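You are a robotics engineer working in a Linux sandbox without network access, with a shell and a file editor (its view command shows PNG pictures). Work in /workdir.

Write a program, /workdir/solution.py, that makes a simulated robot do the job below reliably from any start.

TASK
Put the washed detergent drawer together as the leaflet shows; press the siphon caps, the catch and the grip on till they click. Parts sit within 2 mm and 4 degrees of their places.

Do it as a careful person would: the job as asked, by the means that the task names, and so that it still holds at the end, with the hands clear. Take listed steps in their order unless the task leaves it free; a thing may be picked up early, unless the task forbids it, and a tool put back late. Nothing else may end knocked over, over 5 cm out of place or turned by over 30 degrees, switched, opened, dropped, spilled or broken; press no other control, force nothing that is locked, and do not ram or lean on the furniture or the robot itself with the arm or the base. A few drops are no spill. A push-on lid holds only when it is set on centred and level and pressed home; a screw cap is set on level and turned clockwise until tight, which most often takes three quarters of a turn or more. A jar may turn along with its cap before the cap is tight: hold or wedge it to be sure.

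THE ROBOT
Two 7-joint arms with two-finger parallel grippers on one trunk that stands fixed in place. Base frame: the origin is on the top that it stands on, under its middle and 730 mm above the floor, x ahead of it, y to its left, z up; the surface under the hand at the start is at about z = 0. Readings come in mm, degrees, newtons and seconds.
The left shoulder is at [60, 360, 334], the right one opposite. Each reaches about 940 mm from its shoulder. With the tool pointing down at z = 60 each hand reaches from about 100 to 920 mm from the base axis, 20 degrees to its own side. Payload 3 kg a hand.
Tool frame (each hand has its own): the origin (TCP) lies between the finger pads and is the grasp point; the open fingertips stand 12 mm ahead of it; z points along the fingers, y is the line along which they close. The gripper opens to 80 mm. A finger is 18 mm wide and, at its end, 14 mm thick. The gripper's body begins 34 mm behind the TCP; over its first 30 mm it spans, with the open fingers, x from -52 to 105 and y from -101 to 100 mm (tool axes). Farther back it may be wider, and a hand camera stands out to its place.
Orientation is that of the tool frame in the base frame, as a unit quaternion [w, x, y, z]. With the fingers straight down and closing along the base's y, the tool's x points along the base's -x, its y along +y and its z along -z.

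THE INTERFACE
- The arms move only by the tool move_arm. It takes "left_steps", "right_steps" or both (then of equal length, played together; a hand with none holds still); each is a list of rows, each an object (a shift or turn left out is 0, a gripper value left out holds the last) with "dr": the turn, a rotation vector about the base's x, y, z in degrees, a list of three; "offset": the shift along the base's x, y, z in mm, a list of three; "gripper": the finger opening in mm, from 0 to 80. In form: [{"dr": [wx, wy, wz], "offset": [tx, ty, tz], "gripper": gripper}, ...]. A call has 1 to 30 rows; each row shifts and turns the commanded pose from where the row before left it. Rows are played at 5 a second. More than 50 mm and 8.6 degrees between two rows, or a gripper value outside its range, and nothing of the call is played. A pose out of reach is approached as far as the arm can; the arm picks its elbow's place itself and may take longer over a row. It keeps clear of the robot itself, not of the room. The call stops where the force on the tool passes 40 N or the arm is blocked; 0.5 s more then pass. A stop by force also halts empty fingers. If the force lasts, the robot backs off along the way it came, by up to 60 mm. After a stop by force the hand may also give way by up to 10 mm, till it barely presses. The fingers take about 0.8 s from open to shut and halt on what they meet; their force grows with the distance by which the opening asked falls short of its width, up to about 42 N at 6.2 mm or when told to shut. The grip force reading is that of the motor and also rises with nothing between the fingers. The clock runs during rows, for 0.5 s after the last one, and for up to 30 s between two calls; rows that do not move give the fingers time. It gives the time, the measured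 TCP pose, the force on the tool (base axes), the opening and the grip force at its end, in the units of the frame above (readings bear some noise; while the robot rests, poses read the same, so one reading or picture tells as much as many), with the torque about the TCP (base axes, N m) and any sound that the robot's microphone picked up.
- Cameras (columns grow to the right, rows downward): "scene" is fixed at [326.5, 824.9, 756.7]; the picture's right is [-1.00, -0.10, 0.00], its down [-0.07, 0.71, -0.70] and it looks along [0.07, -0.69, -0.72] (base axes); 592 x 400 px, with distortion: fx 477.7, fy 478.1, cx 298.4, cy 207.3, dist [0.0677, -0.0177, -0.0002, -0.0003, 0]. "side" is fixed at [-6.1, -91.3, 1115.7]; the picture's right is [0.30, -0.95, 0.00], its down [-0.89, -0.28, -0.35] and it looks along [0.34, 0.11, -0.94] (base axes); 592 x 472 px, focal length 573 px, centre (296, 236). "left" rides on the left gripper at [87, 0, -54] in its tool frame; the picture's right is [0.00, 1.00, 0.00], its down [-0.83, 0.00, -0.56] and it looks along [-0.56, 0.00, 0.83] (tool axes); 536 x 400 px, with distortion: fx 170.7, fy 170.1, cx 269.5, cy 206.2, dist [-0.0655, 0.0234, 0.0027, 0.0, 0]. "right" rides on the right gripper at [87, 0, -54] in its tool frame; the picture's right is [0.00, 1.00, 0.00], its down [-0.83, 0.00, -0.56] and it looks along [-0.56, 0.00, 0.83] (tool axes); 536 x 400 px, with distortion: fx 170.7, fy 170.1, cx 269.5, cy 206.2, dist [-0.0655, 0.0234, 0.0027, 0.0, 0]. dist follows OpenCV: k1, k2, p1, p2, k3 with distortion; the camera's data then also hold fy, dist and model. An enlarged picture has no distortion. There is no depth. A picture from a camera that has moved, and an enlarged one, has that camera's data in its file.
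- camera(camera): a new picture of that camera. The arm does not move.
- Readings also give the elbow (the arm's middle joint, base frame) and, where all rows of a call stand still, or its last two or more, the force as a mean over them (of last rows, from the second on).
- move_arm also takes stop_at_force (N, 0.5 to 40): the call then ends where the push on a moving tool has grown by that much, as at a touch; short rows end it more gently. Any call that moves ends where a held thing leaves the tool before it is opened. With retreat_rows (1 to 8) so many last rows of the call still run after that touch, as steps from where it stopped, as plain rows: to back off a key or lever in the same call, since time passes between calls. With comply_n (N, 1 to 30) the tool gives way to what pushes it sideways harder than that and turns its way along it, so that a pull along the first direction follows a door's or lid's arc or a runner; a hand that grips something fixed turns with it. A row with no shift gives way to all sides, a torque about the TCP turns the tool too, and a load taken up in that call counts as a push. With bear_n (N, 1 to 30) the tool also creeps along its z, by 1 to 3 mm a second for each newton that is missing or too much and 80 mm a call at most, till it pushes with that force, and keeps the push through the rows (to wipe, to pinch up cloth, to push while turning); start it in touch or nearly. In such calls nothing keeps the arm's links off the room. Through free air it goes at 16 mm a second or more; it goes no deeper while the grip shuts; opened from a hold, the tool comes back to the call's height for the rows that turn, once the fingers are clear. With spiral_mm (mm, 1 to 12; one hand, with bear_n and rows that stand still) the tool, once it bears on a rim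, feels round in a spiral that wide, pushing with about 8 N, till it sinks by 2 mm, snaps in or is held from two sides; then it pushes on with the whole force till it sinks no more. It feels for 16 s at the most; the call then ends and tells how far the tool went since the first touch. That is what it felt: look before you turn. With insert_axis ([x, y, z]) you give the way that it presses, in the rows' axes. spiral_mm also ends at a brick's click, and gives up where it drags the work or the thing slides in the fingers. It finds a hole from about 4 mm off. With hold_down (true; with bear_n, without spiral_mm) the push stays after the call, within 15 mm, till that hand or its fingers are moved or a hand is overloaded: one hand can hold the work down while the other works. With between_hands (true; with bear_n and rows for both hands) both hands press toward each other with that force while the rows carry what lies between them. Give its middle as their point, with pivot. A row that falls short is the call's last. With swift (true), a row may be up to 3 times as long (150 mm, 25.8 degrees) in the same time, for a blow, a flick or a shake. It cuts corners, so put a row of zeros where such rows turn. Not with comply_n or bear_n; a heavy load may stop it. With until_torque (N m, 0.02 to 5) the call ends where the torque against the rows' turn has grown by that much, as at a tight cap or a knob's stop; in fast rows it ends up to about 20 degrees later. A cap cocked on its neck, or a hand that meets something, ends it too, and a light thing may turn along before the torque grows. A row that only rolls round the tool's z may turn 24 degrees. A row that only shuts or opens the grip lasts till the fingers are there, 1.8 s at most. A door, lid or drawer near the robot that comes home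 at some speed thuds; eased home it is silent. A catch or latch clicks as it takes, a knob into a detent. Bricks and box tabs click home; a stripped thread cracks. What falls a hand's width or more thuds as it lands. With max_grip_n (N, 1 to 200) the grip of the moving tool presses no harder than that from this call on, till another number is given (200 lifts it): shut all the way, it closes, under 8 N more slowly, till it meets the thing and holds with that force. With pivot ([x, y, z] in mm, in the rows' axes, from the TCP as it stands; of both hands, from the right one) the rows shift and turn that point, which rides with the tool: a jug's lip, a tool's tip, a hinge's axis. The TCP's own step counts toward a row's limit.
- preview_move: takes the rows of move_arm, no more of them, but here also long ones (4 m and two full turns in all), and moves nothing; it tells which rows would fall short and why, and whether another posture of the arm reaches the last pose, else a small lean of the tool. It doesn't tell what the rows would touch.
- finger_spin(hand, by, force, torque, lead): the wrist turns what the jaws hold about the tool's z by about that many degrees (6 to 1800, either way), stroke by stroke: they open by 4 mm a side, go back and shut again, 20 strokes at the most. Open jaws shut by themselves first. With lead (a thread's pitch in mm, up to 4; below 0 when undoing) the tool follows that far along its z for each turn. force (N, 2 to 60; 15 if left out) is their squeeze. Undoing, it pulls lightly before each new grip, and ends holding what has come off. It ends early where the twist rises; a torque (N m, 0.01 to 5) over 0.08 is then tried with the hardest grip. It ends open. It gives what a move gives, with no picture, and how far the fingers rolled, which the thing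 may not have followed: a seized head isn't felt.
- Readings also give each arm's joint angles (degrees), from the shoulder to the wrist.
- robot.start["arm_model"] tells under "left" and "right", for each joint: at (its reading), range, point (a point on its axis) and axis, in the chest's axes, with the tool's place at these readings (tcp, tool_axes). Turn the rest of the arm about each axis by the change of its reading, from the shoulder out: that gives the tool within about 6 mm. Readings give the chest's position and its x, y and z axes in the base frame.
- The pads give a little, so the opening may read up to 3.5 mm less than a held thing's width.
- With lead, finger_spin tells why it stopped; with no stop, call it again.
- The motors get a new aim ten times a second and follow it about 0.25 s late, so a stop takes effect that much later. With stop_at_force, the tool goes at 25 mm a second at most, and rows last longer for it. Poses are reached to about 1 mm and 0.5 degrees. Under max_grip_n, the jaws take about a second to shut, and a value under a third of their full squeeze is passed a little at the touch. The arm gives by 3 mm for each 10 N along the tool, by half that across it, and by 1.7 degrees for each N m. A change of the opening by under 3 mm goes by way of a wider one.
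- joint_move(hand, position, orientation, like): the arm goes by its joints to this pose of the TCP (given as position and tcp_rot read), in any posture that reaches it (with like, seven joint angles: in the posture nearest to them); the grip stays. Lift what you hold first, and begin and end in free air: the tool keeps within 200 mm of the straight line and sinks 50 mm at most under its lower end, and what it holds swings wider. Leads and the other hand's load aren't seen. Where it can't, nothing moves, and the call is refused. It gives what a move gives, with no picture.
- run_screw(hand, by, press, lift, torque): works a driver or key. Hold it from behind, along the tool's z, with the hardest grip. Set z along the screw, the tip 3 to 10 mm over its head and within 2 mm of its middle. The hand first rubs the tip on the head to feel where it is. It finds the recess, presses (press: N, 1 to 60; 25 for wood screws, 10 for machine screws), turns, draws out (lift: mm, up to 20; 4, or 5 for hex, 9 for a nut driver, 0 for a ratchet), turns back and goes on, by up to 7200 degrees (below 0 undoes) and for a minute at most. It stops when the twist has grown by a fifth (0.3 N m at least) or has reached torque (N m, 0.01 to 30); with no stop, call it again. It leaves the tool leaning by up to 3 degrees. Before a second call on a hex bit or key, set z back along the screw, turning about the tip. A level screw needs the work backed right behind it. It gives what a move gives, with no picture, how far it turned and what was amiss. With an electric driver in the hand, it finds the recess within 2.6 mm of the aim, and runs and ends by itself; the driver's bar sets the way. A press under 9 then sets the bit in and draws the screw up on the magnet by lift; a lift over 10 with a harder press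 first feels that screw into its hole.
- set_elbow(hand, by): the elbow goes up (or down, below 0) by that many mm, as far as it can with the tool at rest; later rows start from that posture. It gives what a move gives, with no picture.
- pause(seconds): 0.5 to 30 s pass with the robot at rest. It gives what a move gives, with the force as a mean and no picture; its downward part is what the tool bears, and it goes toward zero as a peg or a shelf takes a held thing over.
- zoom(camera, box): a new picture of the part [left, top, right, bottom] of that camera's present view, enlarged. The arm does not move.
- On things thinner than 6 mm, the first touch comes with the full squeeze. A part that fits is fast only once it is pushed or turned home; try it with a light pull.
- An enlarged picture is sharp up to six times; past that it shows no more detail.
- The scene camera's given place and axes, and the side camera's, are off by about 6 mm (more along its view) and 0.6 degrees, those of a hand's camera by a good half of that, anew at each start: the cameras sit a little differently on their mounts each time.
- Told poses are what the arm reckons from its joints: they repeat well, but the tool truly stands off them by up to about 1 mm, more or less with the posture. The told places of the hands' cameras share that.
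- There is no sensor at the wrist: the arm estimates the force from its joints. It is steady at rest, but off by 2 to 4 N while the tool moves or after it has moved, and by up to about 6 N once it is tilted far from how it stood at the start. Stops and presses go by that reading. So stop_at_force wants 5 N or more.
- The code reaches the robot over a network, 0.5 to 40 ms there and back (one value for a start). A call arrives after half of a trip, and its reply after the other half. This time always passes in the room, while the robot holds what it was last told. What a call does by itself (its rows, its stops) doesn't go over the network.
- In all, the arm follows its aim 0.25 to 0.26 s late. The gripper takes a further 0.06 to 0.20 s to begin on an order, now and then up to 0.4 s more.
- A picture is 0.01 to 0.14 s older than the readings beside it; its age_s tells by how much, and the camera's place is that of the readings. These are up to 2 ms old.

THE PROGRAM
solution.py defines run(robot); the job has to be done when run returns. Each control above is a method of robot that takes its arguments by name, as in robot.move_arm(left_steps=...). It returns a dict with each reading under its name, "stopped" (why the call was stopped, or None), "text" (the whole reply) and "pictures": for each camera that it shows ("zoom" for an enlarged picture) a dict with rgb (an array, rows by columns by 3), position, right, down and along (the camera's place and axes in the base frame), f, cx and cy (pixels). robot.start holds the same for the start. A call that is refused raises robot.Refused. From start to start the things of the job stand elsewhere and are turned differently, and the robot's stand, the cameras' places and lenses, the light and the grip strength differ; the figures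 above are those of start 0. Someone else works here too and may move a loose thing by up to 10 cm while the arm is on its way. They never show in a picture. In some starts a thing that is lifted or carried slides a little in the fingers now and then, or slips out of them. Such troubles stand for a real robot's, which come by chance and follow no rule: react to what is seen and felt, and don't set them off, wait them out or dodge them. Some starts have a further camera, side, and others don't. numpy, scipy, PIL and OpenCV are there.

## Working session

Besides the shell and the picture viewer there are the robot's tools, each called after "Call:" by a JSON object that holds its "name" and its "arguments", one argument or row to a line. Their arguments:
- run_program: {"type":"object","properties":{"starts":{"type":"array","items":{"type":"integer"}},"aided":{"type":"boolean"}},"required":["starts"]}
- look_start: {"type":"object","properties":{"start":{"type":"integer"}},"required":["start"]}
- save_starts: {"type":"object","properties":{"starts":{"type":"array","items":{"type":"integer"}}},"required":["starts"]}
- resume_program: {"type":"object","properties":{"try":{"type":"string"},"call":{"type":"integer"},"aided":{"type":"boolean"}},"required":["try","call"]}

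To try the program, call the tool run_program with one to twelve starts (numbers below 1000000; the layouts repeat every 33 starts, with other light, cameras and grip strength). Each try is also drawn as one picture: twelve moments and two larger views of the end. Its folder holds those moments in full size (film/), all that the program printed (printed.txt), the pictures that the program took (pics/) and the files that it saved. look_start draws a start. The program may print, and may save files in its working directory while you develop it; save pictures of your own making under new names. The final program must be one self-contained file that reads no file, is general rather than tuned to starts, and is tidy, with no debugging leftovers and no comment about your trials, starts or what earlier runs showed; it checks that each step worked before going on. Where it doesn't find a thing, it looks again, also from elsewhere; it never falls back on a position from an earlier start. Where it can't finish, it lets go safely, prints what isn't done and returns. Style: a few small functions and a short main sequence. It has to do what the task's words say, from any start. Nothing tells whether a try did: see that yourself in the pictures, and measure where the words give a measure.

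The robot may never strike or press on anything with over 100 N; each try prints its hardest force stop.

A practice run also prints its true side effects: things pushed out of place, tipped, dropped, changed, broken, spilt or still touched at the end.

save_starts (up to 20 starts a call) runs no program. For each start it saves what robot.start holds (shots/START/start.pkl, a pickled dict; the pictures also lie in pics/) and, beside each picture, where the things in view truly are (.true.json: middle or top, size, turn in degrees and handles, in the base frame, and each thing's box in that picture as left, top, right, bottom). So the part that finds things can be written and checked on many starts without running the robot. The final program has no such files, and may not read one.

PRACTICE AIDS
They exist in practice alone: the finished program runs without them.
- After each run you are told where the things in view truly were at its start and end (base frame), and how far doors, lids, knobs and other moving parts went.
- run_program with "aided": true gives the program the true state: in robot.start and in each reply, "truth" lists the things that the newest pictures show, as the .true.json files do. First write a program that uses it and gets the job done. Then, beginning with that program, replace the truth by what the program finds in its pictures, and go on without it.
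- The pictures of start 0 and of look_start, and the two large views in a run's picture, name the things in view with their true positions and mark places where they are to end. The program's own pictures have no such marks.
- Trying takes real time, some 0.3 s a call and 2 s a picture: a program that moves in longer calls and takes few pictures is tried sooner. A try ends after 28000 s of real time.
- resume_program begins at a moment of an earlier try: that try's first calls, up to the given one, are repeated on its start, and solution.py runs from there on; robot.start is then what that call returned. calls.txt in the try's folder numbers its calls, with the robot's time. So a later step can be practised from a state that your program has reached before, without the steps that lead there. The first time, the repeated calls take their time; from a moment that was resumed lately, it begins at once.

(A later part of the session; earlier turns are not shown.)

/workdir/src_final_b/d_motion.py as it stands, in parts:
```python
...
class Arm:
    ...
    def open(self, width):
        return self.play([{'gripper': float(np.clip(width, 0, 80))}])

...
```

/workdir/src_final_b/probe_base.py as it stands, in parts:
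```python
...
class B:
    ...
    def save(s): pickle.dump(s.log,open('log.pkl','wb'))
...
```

Call:
{"name": "run_program", "arguments": {
  "starts": [566888,281755,432436,263016,964531,178637,889029,790360,836297,117492,390469,489770]
}}

```text
start 566888: the program ran to its end; ended at 729 s after 361 calls; force stops 0; side effects: none; picture: runs/027_start566888/film.png
truly, at the start (base frame, mm): detergent drawer body middle [388.0, -8.0, 28.0], turned -82.0 degrees; long divider middle [176.0, 101.0, 26.0], turned -135.0 degrees; short divider middle [348.0, 325.0, 29.0], turned -90.0 degrees; liquid gate middle [288.0, 325.0, 37.0], turned -90.0 degrees; filling cover middle [287.0, -374.0, 11.0], turned -2.0 degrees; front panel middle [589.0, -224.0, 41.0], turned 5.0 degrees; siphon cap middle [253.0, -90.0, 20.0], turned 159.0 degrees; siphon cap middle [422.0, -288.0, 20.0], turned -121.0 degrees; pull grip middle [164.0, -145.0, 8.0], turned 79.0 degrees; release catch middle [331.0, -267.0, 15.0], turned 26.0 degrees; leaflet middle [638.0, 128.0, 133.0], turned -80.0 degrees
truly, at the end (base frame, mm): detergent drawer body middle [387.0, -10.0, 28.0], turned -83.0 degrees; long divider middle [388.0, 5.0, 30.0], turned -83.0 degrees; short divider middle [421.0, 9.0, 27.0], turned -173.0 degrees; liquid gate middle [359.0, -50.0, 35.0], turned -172.0 degrees; filling cover middle [420.0, 8.0, 62.0], turned 97.0 degrees; front panel middle [369.0, 130.0, 42.0], turned -83.0 degrees; siphon cap middle [414.0, 68.0, 27.0], turned 165.0 degrees; siphon cap middle [429.0, -51.0, 27.0], turned -115.0 degrees; pull grip middle [368.0, 138.0, 84.0], turned -83.0 degrees; release catch middle [402.0, -132.0, 45.0], turned -83.0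 degrees

start 281755: the program ran to its end; ended at 808 s after 387 calls; force stops 0; side effects: none; picture: runs/027_start281755/film.png
truly, at the start (base frame, mm): detergent drawer body middle [295.0, 150.0, 28.0], turned -179.0 degrees; long divider middle [424.0, 363.0, 32.0], turned -63.0 degrees; short divider middle [348.0, 425.0, 29.0], turned -90.0 degrees; liquid gate middle [288.0, 425.0, 37.0], turned -90.0 degrees; filling cover middle [305.0, -372.0, 11.0], turned 164.0 degrees; front panel middle [553.0, -256.0, 41.0], turned -83.0 degrees; siphon cap middle [483.0, -151.0, 20.0], turned 167.0 degrees; siphon cap middle [247.0, -31.0, 20.0], turned 152.0 degrees; pull grip middle [424.0, -39.0, 8.0], turned 172.0 degrees; release catch middle [266.0, 26.0, 15.0], turned -3.0 degrees; leaflet middle [634.0, 91.0, 133.0], turned -89.0 degrees
truly, at the end (base frame, mm): detergent drawer body middle [296.0, 152.0, 28.0], turned 180.0 degrees; long divider middle [310.0, 150.0, 30.0], turned 180.0 degrees; short divider middle [311.0, 117.0, 27.0], turned -90.0 degrees; liquid gate middle [261.0, 185.0, 35.0], turned -90.0 degrees; filling cover middle [310.0, 117.0, 62.0], turned 180.0 degrees; front panel middle [438.0, 153.0, 42.0], turned 180.0 degrees; siphon cap middle [370.0, 115.0, 27.0], turned 180.0 degrees; siphon cap middle [250.0, 116.0, 27.0], turned 158.0 degrees; pull grip middle [446.0, 152.0, 84.0], turned 180.0 degrees; release catch middle [173.0, 153.0, 45.0], turned -180.0 degrees

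start 432436: the program ran to its end; ended at 903 s after 429 calls; force stops 0; side effects: none; picture: runs/027_start432436/film.png
truly, at the start (base frame, mm): detergent drawer body middle [229.0, 136.0, 28.0], turned -68.0 degrees; long divider middle [410.0, 457.0, 6.0], turned 92.0 degrees; short divider middle [298.0, 425.0, 29.0], turned -90.0 degrees; liquid gate middle [238.0, 425.0, 37.0], turned -90.0 degrees; filling cover middle [275.0, -183.0, 11.0], turned -93.0 degrees; front panel middle [442.0, -115.0, 41.0], turned -93.0 degrees; siphon cap middle [633.0, -113.0, 20.0], turned -7.0 degrees; siphon cap middle [152.0, -114.0, 20.0], turned -29.0 degrees; pull grip middle [122.0, -220.0, 8.0], turned 172.0 degrees; release catch middle [456.0, -186.0, 15.0], turned 93.0 degrees; leaflet middle [542.0, 156.0, 133.0], turned -99.0 degrees
truly, at the end (base frame, mm): detergent drawer body middle [230.0, 137.0, 28.0], turned -68.0 degrees; long divider middle [228.0, 151.0, 30.0], turned -68.0 degrees; short divider middle [258.0, 163.0, 27.0], turned 22.0 degrees; liquid gate middle [213.0, 91.0, 35.0], turned -158.0 degrees; filling cover middle [258.0, 164.0, 62.0], turned -68.0 degrees; front panel middle [179.0, 269.0, 42.0], turned -68.0 degrees; siphon cap middle [237.0, 220.0, 27.0], turned -36.0 degrees; siphon cap middle [282.0, 108.0, 27.0], turned 63.0 degrees; pull grip middle [176.0, 276.0, 84.0], turned -68.0 degrees; release catch middle [276.0, 23.0, 45.0], turned -68.0 degrees

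start 263016: the program ran to its end; ended at 785 s after 389 calls; force stops 0; side effects: none; picture: runs/027_start263016/film.png
truly, at the start (base frame, mm): detergent drawer body middle [365.0, 65.0, 28.0], turned -95.0 degrees; long divider middle [469.0, 368.0, 26.0], turned 96.0 degrees; short divider middle [348.0, 375.0, 29.0], turned -90.0 degrees; liquid gate middle [288.0, 375.0, 37.0], turned -90.0 degrees; filling cover middle [418.0, -321.0, 11.0], turned -116.0 degrees; front panel middle [606.0, -265.0, 41.0], turned -172.0 degrees; siphon cap middle [390.0, -129.0, 20.0], turned 128.0 degrees; siphon cap middle [144.0, 54.0, 20.0], turned 106.0 degrees; pull grip middle [190.0, -64.0, 8.0], turned 96.0 degrees; release catch middle [205.0, -171.0, 15.0], turned -132.0 degrees; leaflet middle [655.0, 63.0, 133.0], turned -85.0 degrees
truly, at the end (base frame, mm): detergent drawer body middle [367.0, 65.0, 28.0], turned -95.0 degrees; long divider middle [371.0, 79.0, 30.0], turned -95.0 degrees; short divider middle [404.0, 76.0, 27.0], turned 175.0 degrees; liquid gate middle [331.0, 32.0, 35.0], turned 175.0 degrees; filling cover middle [403.0, 76.0, 62.0], turned -95.0 degrees; front panel middle [379.0, 206.0, 42.0], turned -95.0 degrees; siphon cap middle [410.0, 136.0, 27.0], turned 179.0 degrees; siphon cap middle [399.0, 16.0, 27.0], turned 73.0 degrees; pull grip middle [380.0, 214.0, 84.0], turned -95.0 degrees; release catch middle [356.0, -57.0, 45.0], turned -95.0 degrees

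start 964531: the program ran to its end; ended at 771 s after 378 calls; force stops 1, the hardest at 40 N; side effects: none; picture: runs/027_start964531/film.png
truly, at the start (base frame, mm): detergent drawer body middle [244.0, 117.0, 28.0], turned 59.0 degrees; long divider middle [408.0, 375.0, 32.0], turned -90.0 degrees; short divider middle [348.0, 375.0, 29.0], turned -90.0 degrees; liquid gate middle [288.0, 375.0, 37.0], turned -90.0 degrees; filling cover middle [262.0, -410.0, 11.0], turned -69.0 degrees; front panel middle [590.0, -294.0, 41.0], turned 173.0 degrees; siphon cap middle [290.0, -91.0, 20.0], turned -7.0 degrees; siphon cap middle [499.0, -251.0, 20.0], turned 154.0 degrees; pull grip middle [362.0, -134.0, 8.0], turned 150.0 degrees; release catch middle [154.0, -118.0, 15.0], turned -110.0 degrees; leaflet middle [620.0, 195.0, 133.0], turned -97.0 degrees
truly, at the end (base frame, mm): detergent drawer body middle [248.0, 118.0, 28.0], turned 58.0 degrees; long divider middle [238.0, 107.0, 30.0], turned 58.0 degrees; short divider middle [210.0, 125.0, 27.0], turned -31.0 degrees; liquid gate middle [295.0, 131.0, 35.0], turned -32.0 degrees; filling cover middle [210.0, 124.0, 62.0], turned 58.0 degrees; front panel middle [174.0, -2.0, 42.0], turned 58.0 degrees; siphon cap middle [177.0, 74.0, 27.0], turned 36.0 degrees; siphon cap middle [240.0, 176.0, 27.0], turned -55.0 degrees; pull grip middle [169.0, -9.0, 84.0], turned 58.0 degrees; release catch middle [312.0, 222.0, 45.0], turned 58.0 degrees

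start 178637: the program ran to its end; ended at 743 s after 371 calls; force stops 0; side effects: none; picture: runs/027_start178637/film.png
truly, at the start (base frame, mm): detergent drawer body middle [391.0, 55.0, 28.0], turned -76.0 degrees; long divider middle [189.0, 318.0, 26.0], turned 63.0 degrees; short divider middle [348.0, 425.0, 29.0], turned -90.0 degrees; liquid gate middle [288.0, 425.0, 37.0], turned -90.0 degrees; filling cover middle [189.0, -12.0, 11.0], turned -114.0 degrees; front panel middle [478.0, -225.0, 41.0], turned -168.0 degrees; siphon cap middle [285.0, -226.0, 20.0], turned 117.0 degrees; siphon cap middle [214.0, 179.0, 20.0], turned 160.0 degrees; pull grip middle [158.0, -206.0, 8.0], turned 8.0 degrees; release catch middle [319.0, -133.0, 15.0], turned 92.0 degrees; leaflet middle [661.0, 88.0, 133.0], turned -90.0 degrees
truly, at the end (base frame, mm): detergent drawer body middle [395.0, 56.0, 28.0], turned -75.0 degrees; long divider middle [394.0, 70.0, 30.0], turned -75.0 degrees; short divider middle [426.0, 79.0, 27.0], turned 15.0 degrees; liquid gate middle [372.0, 13.0, 35.0], turned 15.0 degrees; filling cover middle [426.0, 79.0, 62.0], turned 105.0 degrees; front panel middle [359.0, 193.0, 42.0], turned -75.0 degrees; siphon cap middle [412.0, 137.0, 27.0], turned 174.0 degrees; siphon cap middle [442.0, 21.0, 27.0], turned 57.0 degrees; pull grip middle [357.0, 201.0, 84.0], turned -76.0 degrees; release catch middle [426.0, -63.0, 45.0], turned -75.0 degrees

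start 889029: the program ran to its end; ended at 775 s after 386 calls; force stops 0; side effects: none; picture: runs/027_start889029/film.png
truly, at the start (base frame, mm): detergent drawer body middle [291.0, -28.0, 28.0], turned -5.0 degrees; long divider middle [225.0, 259.0, 26.0], turned 90.0 degrees; short divider middle [348.0, 325.0, 29.0], turned -90.0 degrees; liquid gate middle [288.0, 325.0, 37.0], turned -90.0 degrees; filling cover middle [334.0, -324.0, 11.0], turned -90.0 degrees; front panel middle [563.0, -238.0, 41.0], turned -41.0 degrees; siphon cap middle [444.0, -361.0, 20.0], turned 30.0 degrees; siphon cap middle [184.0, -443.0, 20.0], turned 173.0 degrees; pull grip middle [424.0, -243.0, 8.0], turned 3.0 degrees; release catch middle [138.0, -204.0, 15.0], turned -64.0 degrees; leaflet middle [625.0, 93.0, 133.0], turned -91.0 degrees
truly, at the end (base frame, mm): detergent drawer body middle [291.0, -26.0, 28.0], turned -5.0 degrees; long divider middle [278.0, -22.0, 30.0], turned -5.0 degrees; short divider middle [280.0, 11.0, 27.0], turned -95.0 degrees; liquid gate middle [325.0, -62.0, 35.0], turned -95.0 degrees; filling cover middle [280.0, 10.0, 62.0], turned -5.0 degrees; front panel middle [151.0, -15.0, 43.0], turned -5.0 degrees; siphon cap middle [220.0, 16.0, 27.0], turned 63.0 degrees; siphon cap middle [340.0, 7.0, 27.0], turned -78.0 degrees; pull grip middle [143.0, -14.0, 84.0], turned -5.0 degrees; release catch middle [414.0, -36.0, 45.0], turned -4.0 degrees

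start 790360: the program ran to its end; ended at 737 s after 363 calls; force stops 0; side effects: none; picture: runs/027_start790360/film.png
truly, at the start (base frame, mm): detergent drawer body middle [353.0, -45.0, 28.0], turned 97.0 degrees; long divider middle [394.0, 153.0, 26.0], turned -8.0 degrees; short divider middle [348.0, 325.0, 29.0], turned -90.0 degrees; liquid gate middle [288.0, 325.0, 37.0], turned -90.0 degrees; filling cover middle [515.0, -283.0, 11.0], turned 172.0 degrees; front panel middle [423.0, -388.0, 41.0], turned 100.0 degrees; siphon cap middle [218.0, -117.0, 20.0], turned -128.0 degrees; siphon cap middle [360.0, -239.0, 20.0], turned 60.0 degrees; pull grip middle [189.0, 13.0, 8.0], turned 3.0 degrees; release catch middle [284.0, -443.0, 15.0], turned 109.0 degrees; leaflet middle [647.0, 23.0, 133.0], turned -93.0 degrees
truly, at the end (base frame, mm): detergent drawer body middle [357.0, -43.0, 28.0], turned 98.0 degrees; long divider middle [357.0, -57.0, 30.0], turned 98.0 degrees; short divider middle [324.0, -62.0, 27.0], turned -172.0 degrees; liquid gate middle [385.0, -3.0, 35.0], turned -172.0 degrees; filling cover middle [324.0, -62.0, 62.0], turned -82.0 degrees; front panel middle [377.0, -183.0, 42.0], turned 98.0 degrees; siphon cap middle [331.0, -122.0, 27.0], turned -149.0 degrees; siphon cap middle [314.0, -3.0, 27.0], turned 144.0 degrees; pull grip middle [378.0, -191.0, 84.0], turned 97.0 degrees; release catch middle [340.0, 79.0, 45.0], turned 97.0 degrees

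start 836297: the program ran to its end; ended at 740 s after 362 calls; force stops 0; side effects: none; picture: runs/027_start836297/film.png
truly, at the start (base frame, mm): detergent drawer body middle [341.0, -32.0, 28.0], turned -88.0 degrees; long divider middle [207.0, 190.0, 7.0], turned -167.0 degrees; short divider middle [298.0, 325.0, 29.0], turned -90.0 degrees; liquid gate middle [238.0, 325.0, 37.0], turned -90.0 degrees; filling cover middle [247.0, -432.0, 11.0], turned -90.0 degrees; front panel middle [440.0, -306.0, 41.0], turned -179.0 degrees; siphon cap middle [154.0, -119.0, 20.0], turned 161.0 degrees; siphon cap middle [173.0, -420.0, 20.0], turned -62.0 degrees; pull grip middle [544.0, -349.0, 8.0], turned 56.0 degrees; release catch middle [158.0, -61.0, 15.0], turned -1.0 degrees; leaflet middle [580.0, 114.0, 133.0], turned -84.0 degrees
truly, at the end (base frame, mm): detergent drawer body middle [342.0, -34.0, 28.0], turned -88.0 degrees; long divider middle [345.0, -20.0, 30.0], turned -88.0 degrees; short divider middle [378.0, -18.0, 27.0], turned -178.0 degrees; liquid gate middle [310.0, -70.0, 35.0], turned -178.0 degrees; filling cover middle [378.0, -19.0, 62.0], turned 92.0 degrees; front panel middle [337.0, 107.0, 42.0], turned -88.0 degrees; siphon cap middle [377.0, 41.0, 27.0], turned -97.0 degrees; siphon cap middle [380.0, -79.0, 27.0], turned 161.0 degrees; pull grip middle [337.0, 116.0, 84.0], turned -88.0 degrees; release catch middle [346.0, -157.0, 45.0], turned -89.0 degrees

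start 117492: the program ran to its end; ended at 679 s after 332 calls; force stops 0; side effects: none; picture: runs/027_start117492/film.png
truly, at the start (base frame, mm): detergent drawer body middle [285.0, 11.0, 28.0], turned -22.0 degrees; long divider middle [202.0, 289.0, 26.0], turned 90.0 degrees; short divider middle [348.0, 325.0, 29.0], turned -90.0 degrees; liquid gate middle [288.0, 325.0, 37.0], turned -90.0 degrees; filling cover middle [336.0, -331.0, 11.0], turned -88.0 degrees; front panel middle [584.0, -281.0, 41.0], turned 153.0 degrees; siphon cap middle [216.0, -326.0, 20.0], turned 71.0 degrees; siphon cap middle [357.0, -151.0, 20.0], turned 30.0 degrees; pull grip middle [434.0, -193.0, 8.0], turned -14.0 degrees; release catch middle [477.0, -309.0, 15.0], turned 90.0 degrees; leaflet middle [608.0, 57.0, 133.0], turned -90.0 degrees
truly, at the end (base frame, mm): detergent drawer body middle [288.0, 9.0, 28.0], turned -22.0 degrees; long divider middle [276.0, 18.0, 30.0], turned -22.0 degrees; short divider middle [289.0, 48.0, 27.0], turned -112.0 degrees; liquid gate middle [309.0, -35.0, 35.0], turned -112.0 degrees; filling cover middle [288.0, 48.0, 62.0], turned -22.0 degrees; front panel middle [158.0, 62.0, 43.0], turned -22.0 degrees; siphon cap middle [233.0, 72.0, 27.0], turned 137.0 degrees; siphon cap middle [344.0, 26.0, 27.0], turned 32.0 degrees; pull grip middle [151.0, 65.0, 84.0], turned -22.0 degrees; release catch middle [402.0, -37.0, 45.0], turned -22.0 degrees

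start 390469: the program ran to its end; ended at 816 s after 403 calls; force stops 1, the hardest at 45 N; side effects: none; picture: runs/027_start390469/film.png
truly, at the start (base frame, mm): detergent drawer body middle [341.0, 26.0, 28.0], turned 95.0 degrees; long divider middle [460.0, 385.0, 6.0], turned 96.0 degrees; short divider middle [348.0, 325.0, 29.0], turned -90.0 degrees; liquid gate middle [288.0, 325.0, 37.0], turned -90.0 degrees; filling cover middle [286.0, -308.0, 11.0], turned -83.0 degrees; front panel middle [635.0, -305.0, 41.0], turned 40.0 degrees; siphon cap middle [160.0, -50.0, 20.0], turned 23.0 degrees; siphon cap middle [130.0, -183.0, 20.0], turned -73.0 degrees; pull grip middle [491.0, -381.0, 8.0], turned 151.0 degrees; release catch middle [421.0, -216.0, 15.0], turned -128.0 degrees; leaflet middle [622.0, 55.0, 133.0], turned -103.0 degrees
truly, at the end (base frame, mm): detergent drawer body middle [341.0, 29.0, 28.0], turned 95.0 degrees; long divider middle [339.0, 15.0, 30.0], turned 95.0 degrees; short divider middle [306.0, 13.0, 27.0], turned -175.0 degrees; liquid gate middle [371.0, 68.0, 35.0], turned -175.0 degrees; filling cover middle [307.0, 12.0, 62.0], turned -85.0 degrees; front panel middle [354.0, -111.0, 42.0], turned 95.0 degrees; siphon cap middle [311.0, -48.0, 27.0], turned 28.0 degrees; siphon cap middle [300.0, 72.0, 27.0], turned 70.0 degrees; pull grip middle [354.0, -119.0, 84.0], turned 95.0 degrees; release catch middle [330.0, 152.0, 45.0], turned 95.0 degrees

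start 489770: the program ran to its end; ended at 840 s after 370 calls; force stops 0; side effects: none; picture: runs/027_start489770/film.png
truly, at the start (base frame, mm): detergent drawer body middle [315.0, 26.0, 28.0], turned 3.0 degrees; long divider middle [273.0, 198.0, 32.0], turned -173.0 degrees; short divider middle [348.0, 275.0, 29.0], turned -90.0 degrees; liquid gate middle [288.0, 275.0, 37.0], turned -90.0 degrees; filling cover middle [320.0, -366.0, 11.0], turned -91.0 degrees; front panel middle [599.0, -323.0, 41.0], turned -90.0 degrees; siphon cap middle [216.0, -258.0, 20.0], turned -156.0 degrees; siphon cap middle [421.0, -247.0, 20.0], turned 85.0 degrees; pull grip middle [145.0, -180.0, 8.0], turned -94.0 degrees; release catch middle [170.0, -354.0, 15.0], turned 113.0 degrees; leaflet middle [655.0, 4.0, 133.0], turned -89.0 degrees
truly, at the end (base frame, mm): detergent drawer body middle [315.0, 28.0, 28.0], turned 3.0 degrees; long divider middle [301.0, 30.0, 30.0], turned 3.0 degrees; short divider middle [299.0, 63.0, 27.0], turned -87.0 degrees; liquid gate middle [353.0, -3.0, 35.0], turned -87.0 degrees; filling cover middle [299.0, 63.0, 62.0], turned 3.0 degrees; front panel middle [174.0, 21.0, 43.0], turned 3.0 degrees; siphon cap middle [239.0, 61.0, 27.0], turned -111.0 degrees; siphon cap middle [359.0, 67.0, 27.0], turned 35.0 degrees; pull grip middle [167.0, 20.0, 84.0], turned 3.0 degrees; release catch middle [437.0, 35.0, 45.0], turned 2.0 degrees
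```

```bash
cd /workdir && cat chk23.py; ls runs/027_start390469; for d in runs/027_*; do echo "$d: printed=[$(cat $d/printed.txt | head -3)]"; done; head -5 runs/027_start390469/calls.txt; grep -n -i "stop" runs/027_start390469/calls.txt | grep -v stop_at_force | head
```

```text
import numpy as np
D={
1071:"279 154 28 84;275 141 30 84;241 145 27 174;315 187 35 -6;241 145 62 84;264 14 42 84;234 85 27 0;247 204 27 0;263 7 84 84;292 277 45 84",
1072:"225 104 28 -172;239 104 30 -172;244 71 27 -82;185 132 35 -81;244 72 62 8;364 125 42 -171;303 79 27 0;185 61 27 0;372 126 84 -171;103 86 45 -172",
1074:"408 127 28 -96;413 141 30 -96;446 137 27 -6;372 95 35 -6;446 137 62 -96;424 267 42 -96;453 196 27 0;440 77 27 0;425 275 84 -96;395 5 45 -96",
1076:"249 92 28 19;235 90 30 19;224 122 27 -71;293 72 35 -71;223 122 62 -161;115 47 43 19;167 103 27 0;280 142 27 0;108 45 84 18;365 131 45 18",
1077:"175 101 28 -85;177 115 30 -85;210 118 27 5;145 63 35 5;210 118 62 -86;164 242 42 -85;206 178 27 0;216 58 27 0;163 250 84 -86;185 -22 45 -86",
1079:"208 151 28 -180;222 148 30 -179;223 115 27 -90;172 184 35 -90;223 115 62 1;349 152 42 -180;283 114 27 0;163 113 27 0;357 152 84 180;85 150 45 -180",
1080:"393 -237 28 -95;397 -223 30 -95;430 -226 27 175;357 -270 35 -5;429 -226 62 85;405 -96 42 -95;436 -166 27 0;426 -286 27 0;406 -88 84 -95;382 -359 45 -95",
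1082:"272 185 28 -168;287 185 30 -168;294 152 27 102;231 210 35 102;293 152 62 12;410 214 42 -168;353 164 27 0;235 139 27 0;418 215 84 -168;152 159 45 -168",
1083:"316 17 28 -170;330 16 30 -170;337 -16 27 -80;276 44 35 -80;336 -16 62 10;455 41 43 -170;396 -7 27 0;277 -27 27 0;462 42 84 -170;195 -4 45 -170",
1085:"337 -71 28 -87;339 -57 30 -87;373 -55 27 -177;306 -109 35 -178;372 -56 62 -87;331 70 42 -87;371 4 27 0;377 -115 27 0;331 78 84 -88;343 -194 45 -87",
1087:"347 51 28 -86;348 65 30 -86;382 68 27 -176;316 12 35 -176;382 67 62 -86;336 191 43 -86;378 127 27 0;387 8 27 0;336 199 84 -86;356 -72 45 -86",
1088:"369 14 28 -96;373 28 30 -96;406 24 27 174;331 -18 35 174;406 24 62 -96;384 154 42 -96;413 84 27 0;400 -35 27 0;385 162 84 -97;355 -108 45 -96"}
N="long short gate cover panel blue green grip catch".split()
R=[]
for s,t in D.items():
    a=np.array([list(map(float,r.split())) for r in t.split(';')])
    ang=np.radians(a[0,3]); c,sn=np.cos(ang),np.sin(ang)
    # refine yaw from the parts (rounded numbers)
    d=a[1:,:2]-a[0,:2]; loc=d@np.array([[c,-sn],[sn,c]])
    R.append(np.column_stack([loc,a[1:,2],(a[1:,3]-a[0,3]+45)%90-45]))
R=np.array(R)
np.set_printoptions(precision=1,suppress=True)
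for i,n in enumerate(N): print(n,np.median(R[:,i],0),'max dev',abs(R[:,i]-np.median(R[:,i],0)).max(0))
calls.txt
film
film.png
pics
printed.txt
solution.py
runs/027_start117492: printed=[]
runs/027_start178637: printed=[]
runs/027_start263016: printed=[]
runs/027_start281755: printed=[]
runs/027_start390469: printed=[]
runs/027_start432436: printed=[]
runs/027_start489770: printed=[]
runs/027_start566888: printed=[]
runs/027_start790360: printed=[]
runs/027_start836297: printed=[]
runs/027_start889029: printed=[]
runs/027_start964531: printed=[]
1 1.2 s move_arm
2 2.1 s move_arm
3 3.9 s joint_move
4 5.6 s joint_move
5 5.6 s camera
```

View /workdir/runs/027_start390469/film.png

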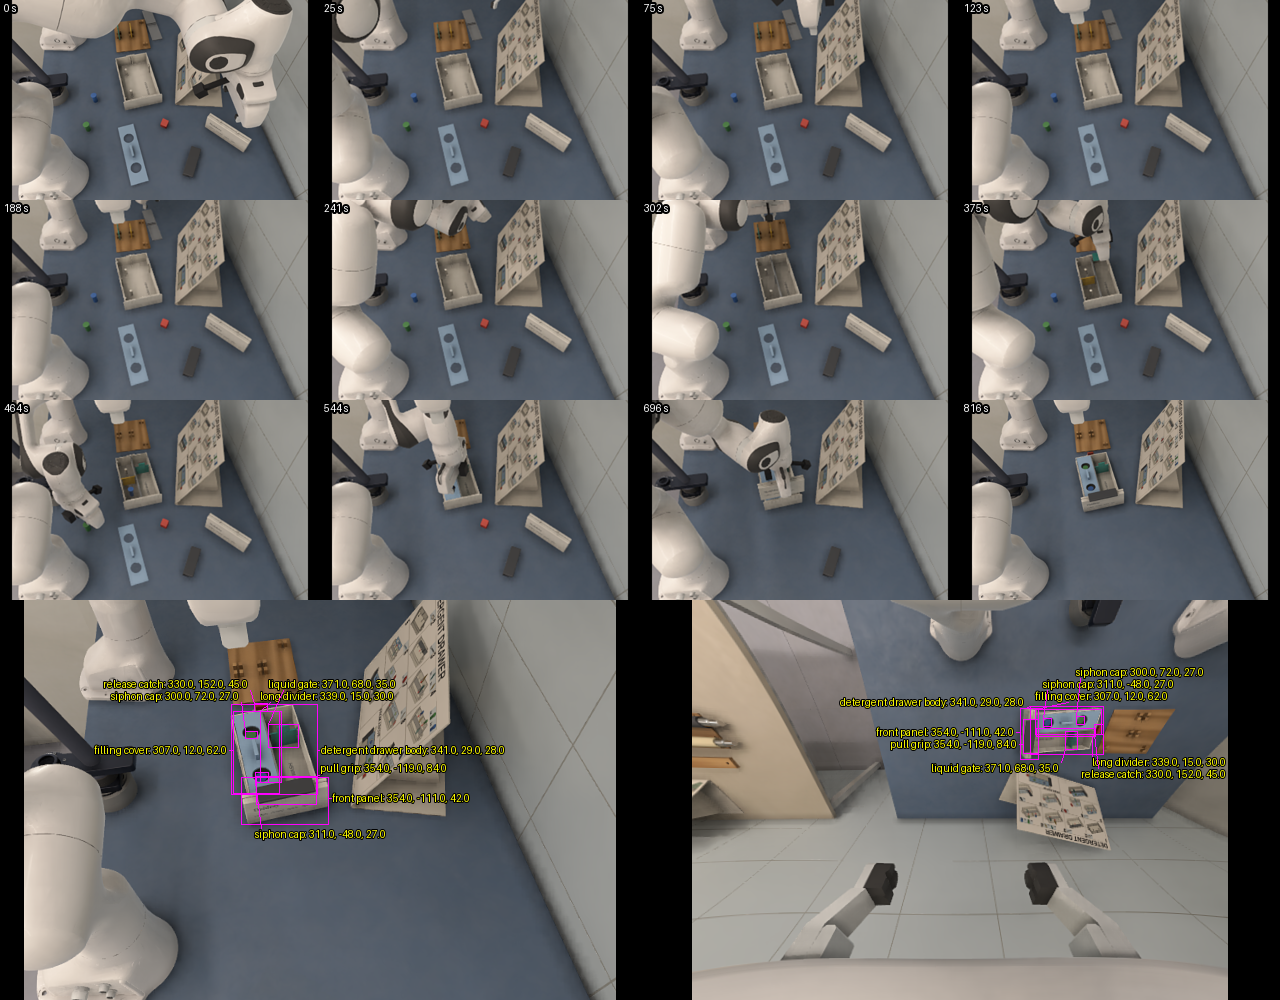

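```bash
cd /workdir && cat > chk27.py <<'EOF'
import numpy as np,sys
D={
566888:"387 -10 28 -83;388 5 30 -83;421 9 27 -173;359 -50 35 -172;420 8 62 97;369 130 42 -83;414 68 27 0;429 -51 27 0;368 138 84 -83;402 -132 45 -83",
281755:"296 152 28 180;310 150 30 180;311 117 27 -90;261 185 35 -90;310 117 62 180;438 153 42 180;370 115 27 0;250 116 27 0;446 152 84 180;173 153 45 -180",
432436:"230 137 28 -68;228 151 30 -68;258 163 27 22;213 91 35 -158;258 164 62 -68;179 269 42 -68;237 220 27 0;282 108 27 0;176 276 84 -68;276 23 45 -68",
263016:"367 65 28 -95;371 79 30 -95;404 76 27 175;331 32 35 175;403 76 62 -95;379 206 42 -95;410 136 27 0;399 16 27 0;380 214 84 -95;356 -57 45 -95",
964531:"248 118 28 58;238 107 30 58;210 125 27 -31;295 131 35 -32;210 124 62 58;174 -2 42 58;177 74 27 0;240 176 27 0;169 -9 84 58;312 222 45 58",
178637:"395 56 28 -75;394 70 30 -75;426 79 27 15;372 13 35 15;426 79 62 105;359 193 42 -75;412 137 27 0;442 21 27 0;357 201 84 -76;426 -63 45 -75",
889029:"291 -26 28 -5;278 -22 30 -5;280 11 27 -95;325 -62 35 -95;280 10 62 -5;151 -15 43 -5;220 16 27 0;340 7 27 0;143 -14 84 -5;414 -36 45 -4",
790360:"357 -43 28 98;357 -57 30 98;324 -62 27 -172;385 -3 35 -172;324 -62 62 -82;377 -183 42 98;331 -122 27 0;314 -3 27 0;378 -191 84 97;340 79 45 97",
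836297:"342 -34 28 -88;345 -20 30 -88;378 -18 27 -178;310 -70 35 -178;378 -19 62 92;337 107 42 -88;377 41 27 0;380 -79 27 0;337 116 84 -88;346 -157 45 -89",
117492:"288 9 28 -22;276 18 30 -22;289 48 27 -112;309 -35 35 -112;288 48 62 -22;158 62 43 -22;233 72 27 0;344 26 27 0;151 65 84 -22;402 -37 45 -22",
390469:"341 29 28 95;339 15 30 95;306 13 27 -175;371 68 35 -175;307 12 62 -85;354 -111 42 95;311 -48 27 0;300 72 27 0;354 -119 84 95;330 152 45 95",
489770:"315 28 28 3;301 30 30 3;299 63 27 -87;353 -3 35 -87;299 63 62 3;174 21 43 3;239 61 27 0;359 67 27 0;167 20 84 3;437 35 45 2"}
def check(D):
    N="long short gate cover panel blue green grip catch".split()
    R=[]
    for s,t in D.items():
        a=np.array([list(map(float,r.split())) for r in t.split(';')])
        ang=np.radians(a[0,3]); c,sn=np.cos(ang),np.sin(ang)
        d=a[1:,:2]-a[0,:2]; loc=d@np.array([[c,-sn],[sn,c]])
        per=np.array([360,180,180,180,360,1,1,360,360])
        off=np.array([0,90,90,0,0,0,0,0,0])
        R.append(np.column_stack([loc,a[1:,2],(a[1:,3]-a[0,3]-off+per/2)%per-per/2]))
    R=np.array(R)
    np.set_printoptions(precision=1,suppress=True)
    for i,n in enumerate(N): print(n,np.median(R[:,i],0),'max dev',abs(R[:,i]-np.median(R[:,i],0)).max(0))
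if __name__=='__main__': check(D)
EOF
python3 chk27.py; echo; python3 chk23.py; cmp solution.py runs/027_start390469/solution.py && echo same; for d in runs/027_*; do echo $d $(grep -c pause $d/calls.txt); done
```

```text
long [-13.9   2.8  30.    0. ] max dev [0.9 1.1 0.  0. ]
short [-14.2  35.9  27.    0. ] max dev [1.3 0.9 0.  1. ]
gate [ 36. -33.  35.   0.] max dev [1.1 0.4 0.  1. ]
cover [-14.1  35.4  62.    0. ] max dev [0.9 1.1 0.  0. ]
panel [-141.2   -0.3   42.     0. ] max dev [0.8 2.5 1.  0. ]
blue [-74.3  36.9  27.    0. ] max dev [0.7 1.3 0.  0. ]
green [46.  36.7 27.   0. ] max dev [1.  0.8 0.  0. ]
grip [-149.3   -0.    84.     0. ] max dev [1.3 2.  0.  1. ]
catch [122.9  -0.   45.    0. ] max dev [0.8 1.  0.  1. ]

long [-13.9   2.7  30.    0. ] max dev [0.8 0.8 0.  1. ]
short [-14.1  36.2  27.    0. ] max dev [1.2 0.9 0.  0. ]
gate [ 35.8 -33.1  35.    0. ] max dev [1.1 1.3 0.  1. ]
cover [-13.9  36.   62.    0. ] max dev [1.1 1.7 0.  1. ]
panel [-141.     0.3   42.     0. ] max dev [0.6 1.8 1.  1. ]
blue [-74.   37.2  27.   -3.5] max dev [ 1.   1.6  0.  15.5]
green [45.8 37.1 27.  -3.5] max dev [ 0.8  1.1  0.  15.5]
grip [-148.9    0.6   84.     0. ] max dev [1. 2. 0. 1.]
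catch [122.9  -0.3  45.    0. ] max dev [0.8 1.3 0.  1. ]
same
runs/027_start117492 0
runs/027_start178637 1
runs/027_start263016 1
runs/027_start281755 0
runs/027_start390469 0
runs/027_start432436 0
runs/027_start489770 0
runs/027_start566888 0
runs/027_start790360 0
runs/027_start836297 0
runs/027_start889029 0
runs/027_start964531 1
```

```bash
cd /workdir && cat > chk27b.py <<'EOF'
from chk27 import *
seat=np.array([(0,0),(-14,2.8),(-14,36),(36,-33),(-14,36),(-141,0),(-74,37),(46,37),(-149,0),(123,0)])
for s,t in D.items():
    a=np.array([list(map(float,r.split())) for r in t.split(';')])
    best=min((np.linalg.norm((a[:,:2]-a[0,:2]-(dx,dy))@np.array([[np.cos(g),-np.sin(g)],[np.sin(g),np.cos(g)]])-seat,axis=1)[1:].max(),g) for g in np.radians(a[0,3]+np.linspace(-.5,.5,11)) for dx in (-.5,-.25,0,.25,.5) for dy in (-.5,-.25,0,.25,.5))
    print(s, round(best[0],2))
EOF
python3 chk27b.py; grep -n "seat" src/b_parts.py | head -20; for s in 178637 263016 964531; do echo == $s; grep -B6 -A14 pause runs/027_start$s/calls.txt | tr '\n' ';'; echo; done; ls runs/027_start178637/pics | head -80 | tr '\n' ' '
```

```text
566888 0.82
281755 0.71
432436 0.81
263016 0.6
964531 0.58
178637 0.59
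889029 0.74
790360 0.59
836297 0.85
117492 0.93
390469 0.75
489770 0.82
9:    seat: np.ndarray = None                           # its place in the drawer body
== 178637
334 682.9 s move_arm;335 684.8 s move_arm;336 686.1 s move_arm;337 687.4 s move_arm;338 689.0 s move_arm;339 690.9 s move_arm;340 692.0 s pause;341 693.3 s move_arm;342 695.9 s joint_move;343 695.9 s zoom;344 700.6 s joint_move;345 702.2 s joint_move;346 703.4 s joint_move;347 703.4 s zoom;348 712.5 s joint_move;349 714.2 s joint_move;350 715.9 s joint_move;351 715.9 s zoom;352 717.1 s move_arm;353 719.1 s move_arm;354 720.4 s move_arm;
== 263016
61 162.2 s move_arm;62 163.3 s move_arm;63 164.6 s move_arm;64 167.6 s joint_move;65 169.5 s joint_move;66 171.7 s joint_move;67 172.8 s pause;68 174.1 s move_arm;69 177.0 s joint_move;70 177.1 s zoom;71 180.8 s joint_move;72 182.9 s joint_move;73 185.5 s joint_move;74 187.3 s joint_move;75 187.4 s zoom;76 191.2 s joint_move;77 193.5 s joint_move;78 193.5 s camera;79 195.7 s joint_move;80 197.3 s joint_move;81 197.3 s camera;
== 964531
284 562.2 s move_arm;285 563.5 s move_arm;286 564.6 s move_arm;287 565.5 s move_arm;288 566.8 s move_arm;289 569.7 s joint_move;290 570.7 s pause;291 572.2 s move_arm;292 575.2 s joint_move;293 575.2 s zoom;294 579.6 s joint_move;295 581.5 s joint_move;296 583.2 s joint_move;297 585.0 s joint_move;298 585.0 s zoom;299 591.4 s joint_move;300 593.1 s joint_move;301 595.4 s joint_move;302 597.6 s joint_move;303 597.6 s camera;304 600.4 s joint_move;
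000_left.json 000_left.png 000_right.json 000_right.png 000_scene.json 000_scene.png 000_side.json 000_side.png 007_left.json 007_left.png 009_left.json 009_left.png 011_left.json 011_left.png 015_left.json 015_left.png 021_right.json 021_right.png 023_right.json 023_right.png 026_right.json 026_right.png 029_right.json 029_right.png 033_zoom.json 033_zoom.png 036_zoom.json 036_zoom.png 043_zoom.json 043_zoom.png 050_zoom.json 050_zoom.png 055_zoom.json 055_zoom.png 058_zoom.json 058_zoom.png 064_zoom.json 064_zoom.png 068_zoom.json 068_zoom.png 077_zoom.json 077_zoom.png 101_zoom.json 101_zoom.png 103_zoom.json 103_zoom.png 114_zoom.json 114_zoom.png 118_zoom.json 118_zoom.png 119_zoom.json 119_zoom.png 122_zoom.json 122_zoom.png 135_zoom.json 135_zoom.png 136_zoom.json 136_zoom.png 140_zoom.json 140_zoom.png 142_zoom.json 142_zoom.png 152_zoom.json 152_zoom.png 155_zoom.json 155_zoom.png 156_zoom.json 156_zoom.png 160_zoom.json 160_zoom.png 171_zoom.json 171_zoom.png 172_zoom.json 172_zoom.png 175_zoom.json 175_zoom.png 179_zoom.json 179_zoom.png 188_zoom.json 188_zoom.png 
```

```bash
cd /workdir && sed -n 1,30p solution.py; grep -n -i -E "#.*(trial|start [0-9]|earlier|run [0-9]|debug|todo|tuned|seen in)" solution.py; grep -n -E "[^_.]open\(|imread|imwrite|np\.load|np\.save|import " solution.py
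```

```text
"""Puts the detergent drawer together. Lengths are in mm, angles in degrees, poses are 4 x 4 matrices."""
from contextlib import contextmanager, suppress
from dataclasses import dataclass, field, replace
from functools import cache, cached_property, partial
from itertools import chain, islice, product
from operator import itemgetter

import cv2
import numpy as np
from numpy.linalg import inv, norm
from scipy.ndimage import gaussian_filter1d, maximum_filter1d
from scipy.optimize import least_squares
from scipy.sparse.csgraph import dijkstra
from scipy.spatial import ConvexHull
from scipy.spatial.transform import Rotation

X, Y, Z = range(3)
ALONG, ACROSS, UP = np.eye(3)
SIDES = (-1, 1)
COST, NO_PLAN = itemgetter(0), (np.inf, None)


class Failed(Exception):
    """A step did not work."""


class NoWay(Failed):
    """The arm has no clear way to where it should go."""


2:from contextlib import contextmanager, suppress
3:from dataclasses import dataclass, field, replace
4:from functools import cache, cached_property, partial
5:from itertools import chain, islice, product
6:from operator import itemgetter
8:import cv2
9:import numpy as np
10:from numpy.linalg import inv, norm
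11:from scipy.ndimage import gaussian_filter1d, maximum_filter1d
12:from scipy.optimize import least_squares
13:from scipy.sparse.csgraph import dijkstra
14:from scipy.spatial import ConvexHull
15:from scipy.spatial.transform import Rotation
783:    def open(self, width):
```

View /workdir/runs/027_start964531/film.png

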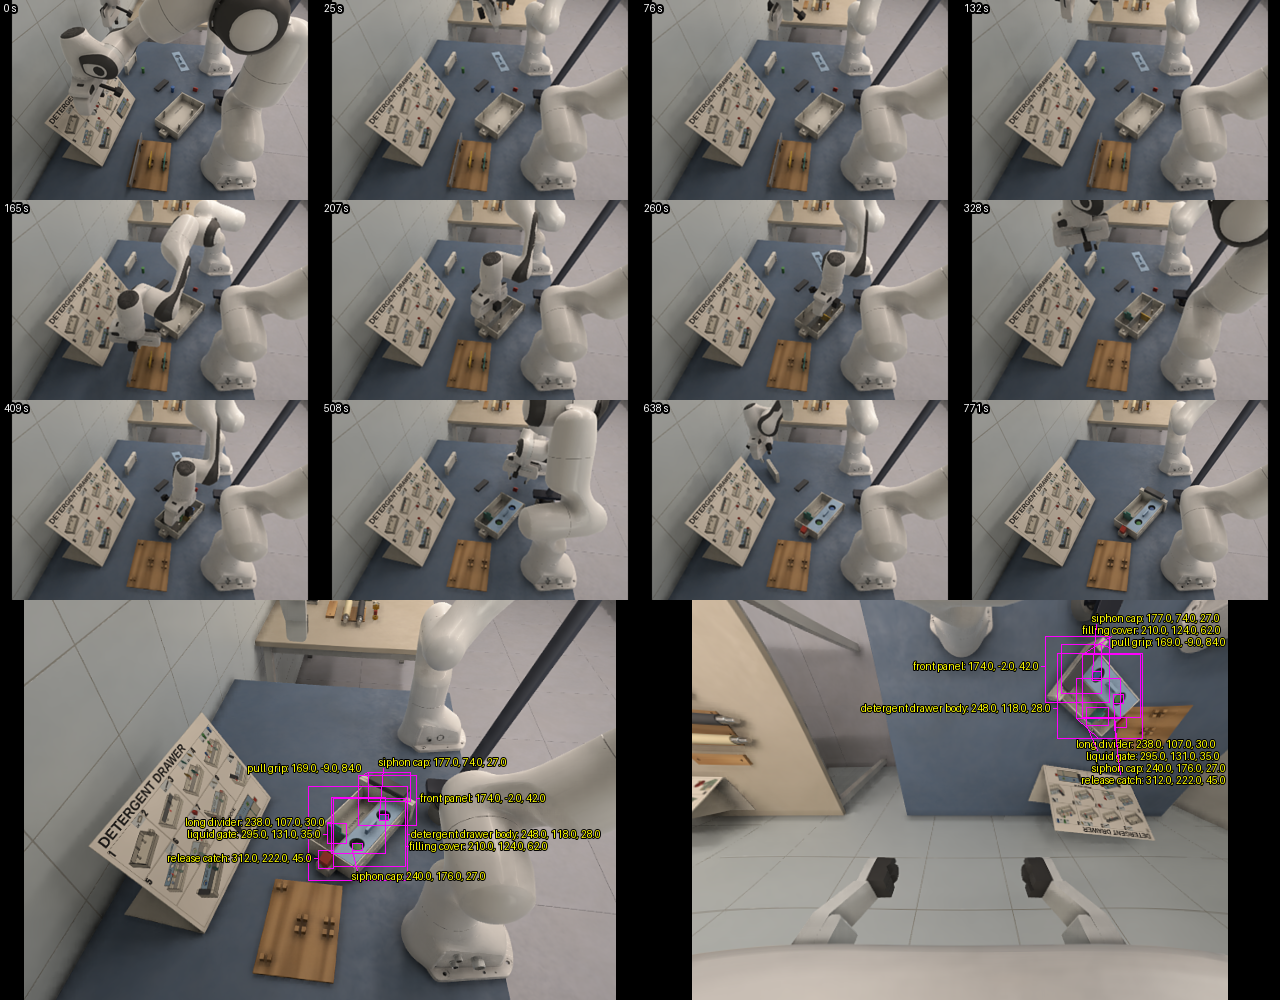

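```bash
cd /workdir && python3 - <<'EOF'
from PIL import Image, ImageDraw
import glob,os
out=Image.new('RGB',(1600,960))
for i,d in enumerate(sorted(glob.glob('runs/027_*'))):
    im=Image.open(d+'/film.png').crop((960,400,1280,600)).resize((400,250)); ImageDraw.Draw(im).text((60,2),d[14:],fill='yellow'); out.paste(im,(400*(i%4),250*(i//4)))
for i,(s,n) in enumerate(((178637,340),(263016,67),(964531,290))):
    fs=[f for f in sorted(glob.glob(f'runs/027_start{s}/pics/*.png')) if int(os.path.basename(f)[:3])>n]
    im=Image.open(fs[0]).convert('RGB'); im.thumbnail((400,210)); ImageDraw.Draw(im).text((2,2),f'{s} '+os.path.basename(fs[0]),fill='yellow'); out.paste(im,(400*i,750))
out.save('pics/ends027.png')
EOF
diff <(cut -d' ' -f4 runs/026_start566888/calls.txt) <(cut -d' ' -f4 runs/027_start566888/calls.txt) | head -8
```

```text
86a87,202
> zoom
> joint_move
> zoom
> joint_move
> zoom
> move_arm
> move_arm
```

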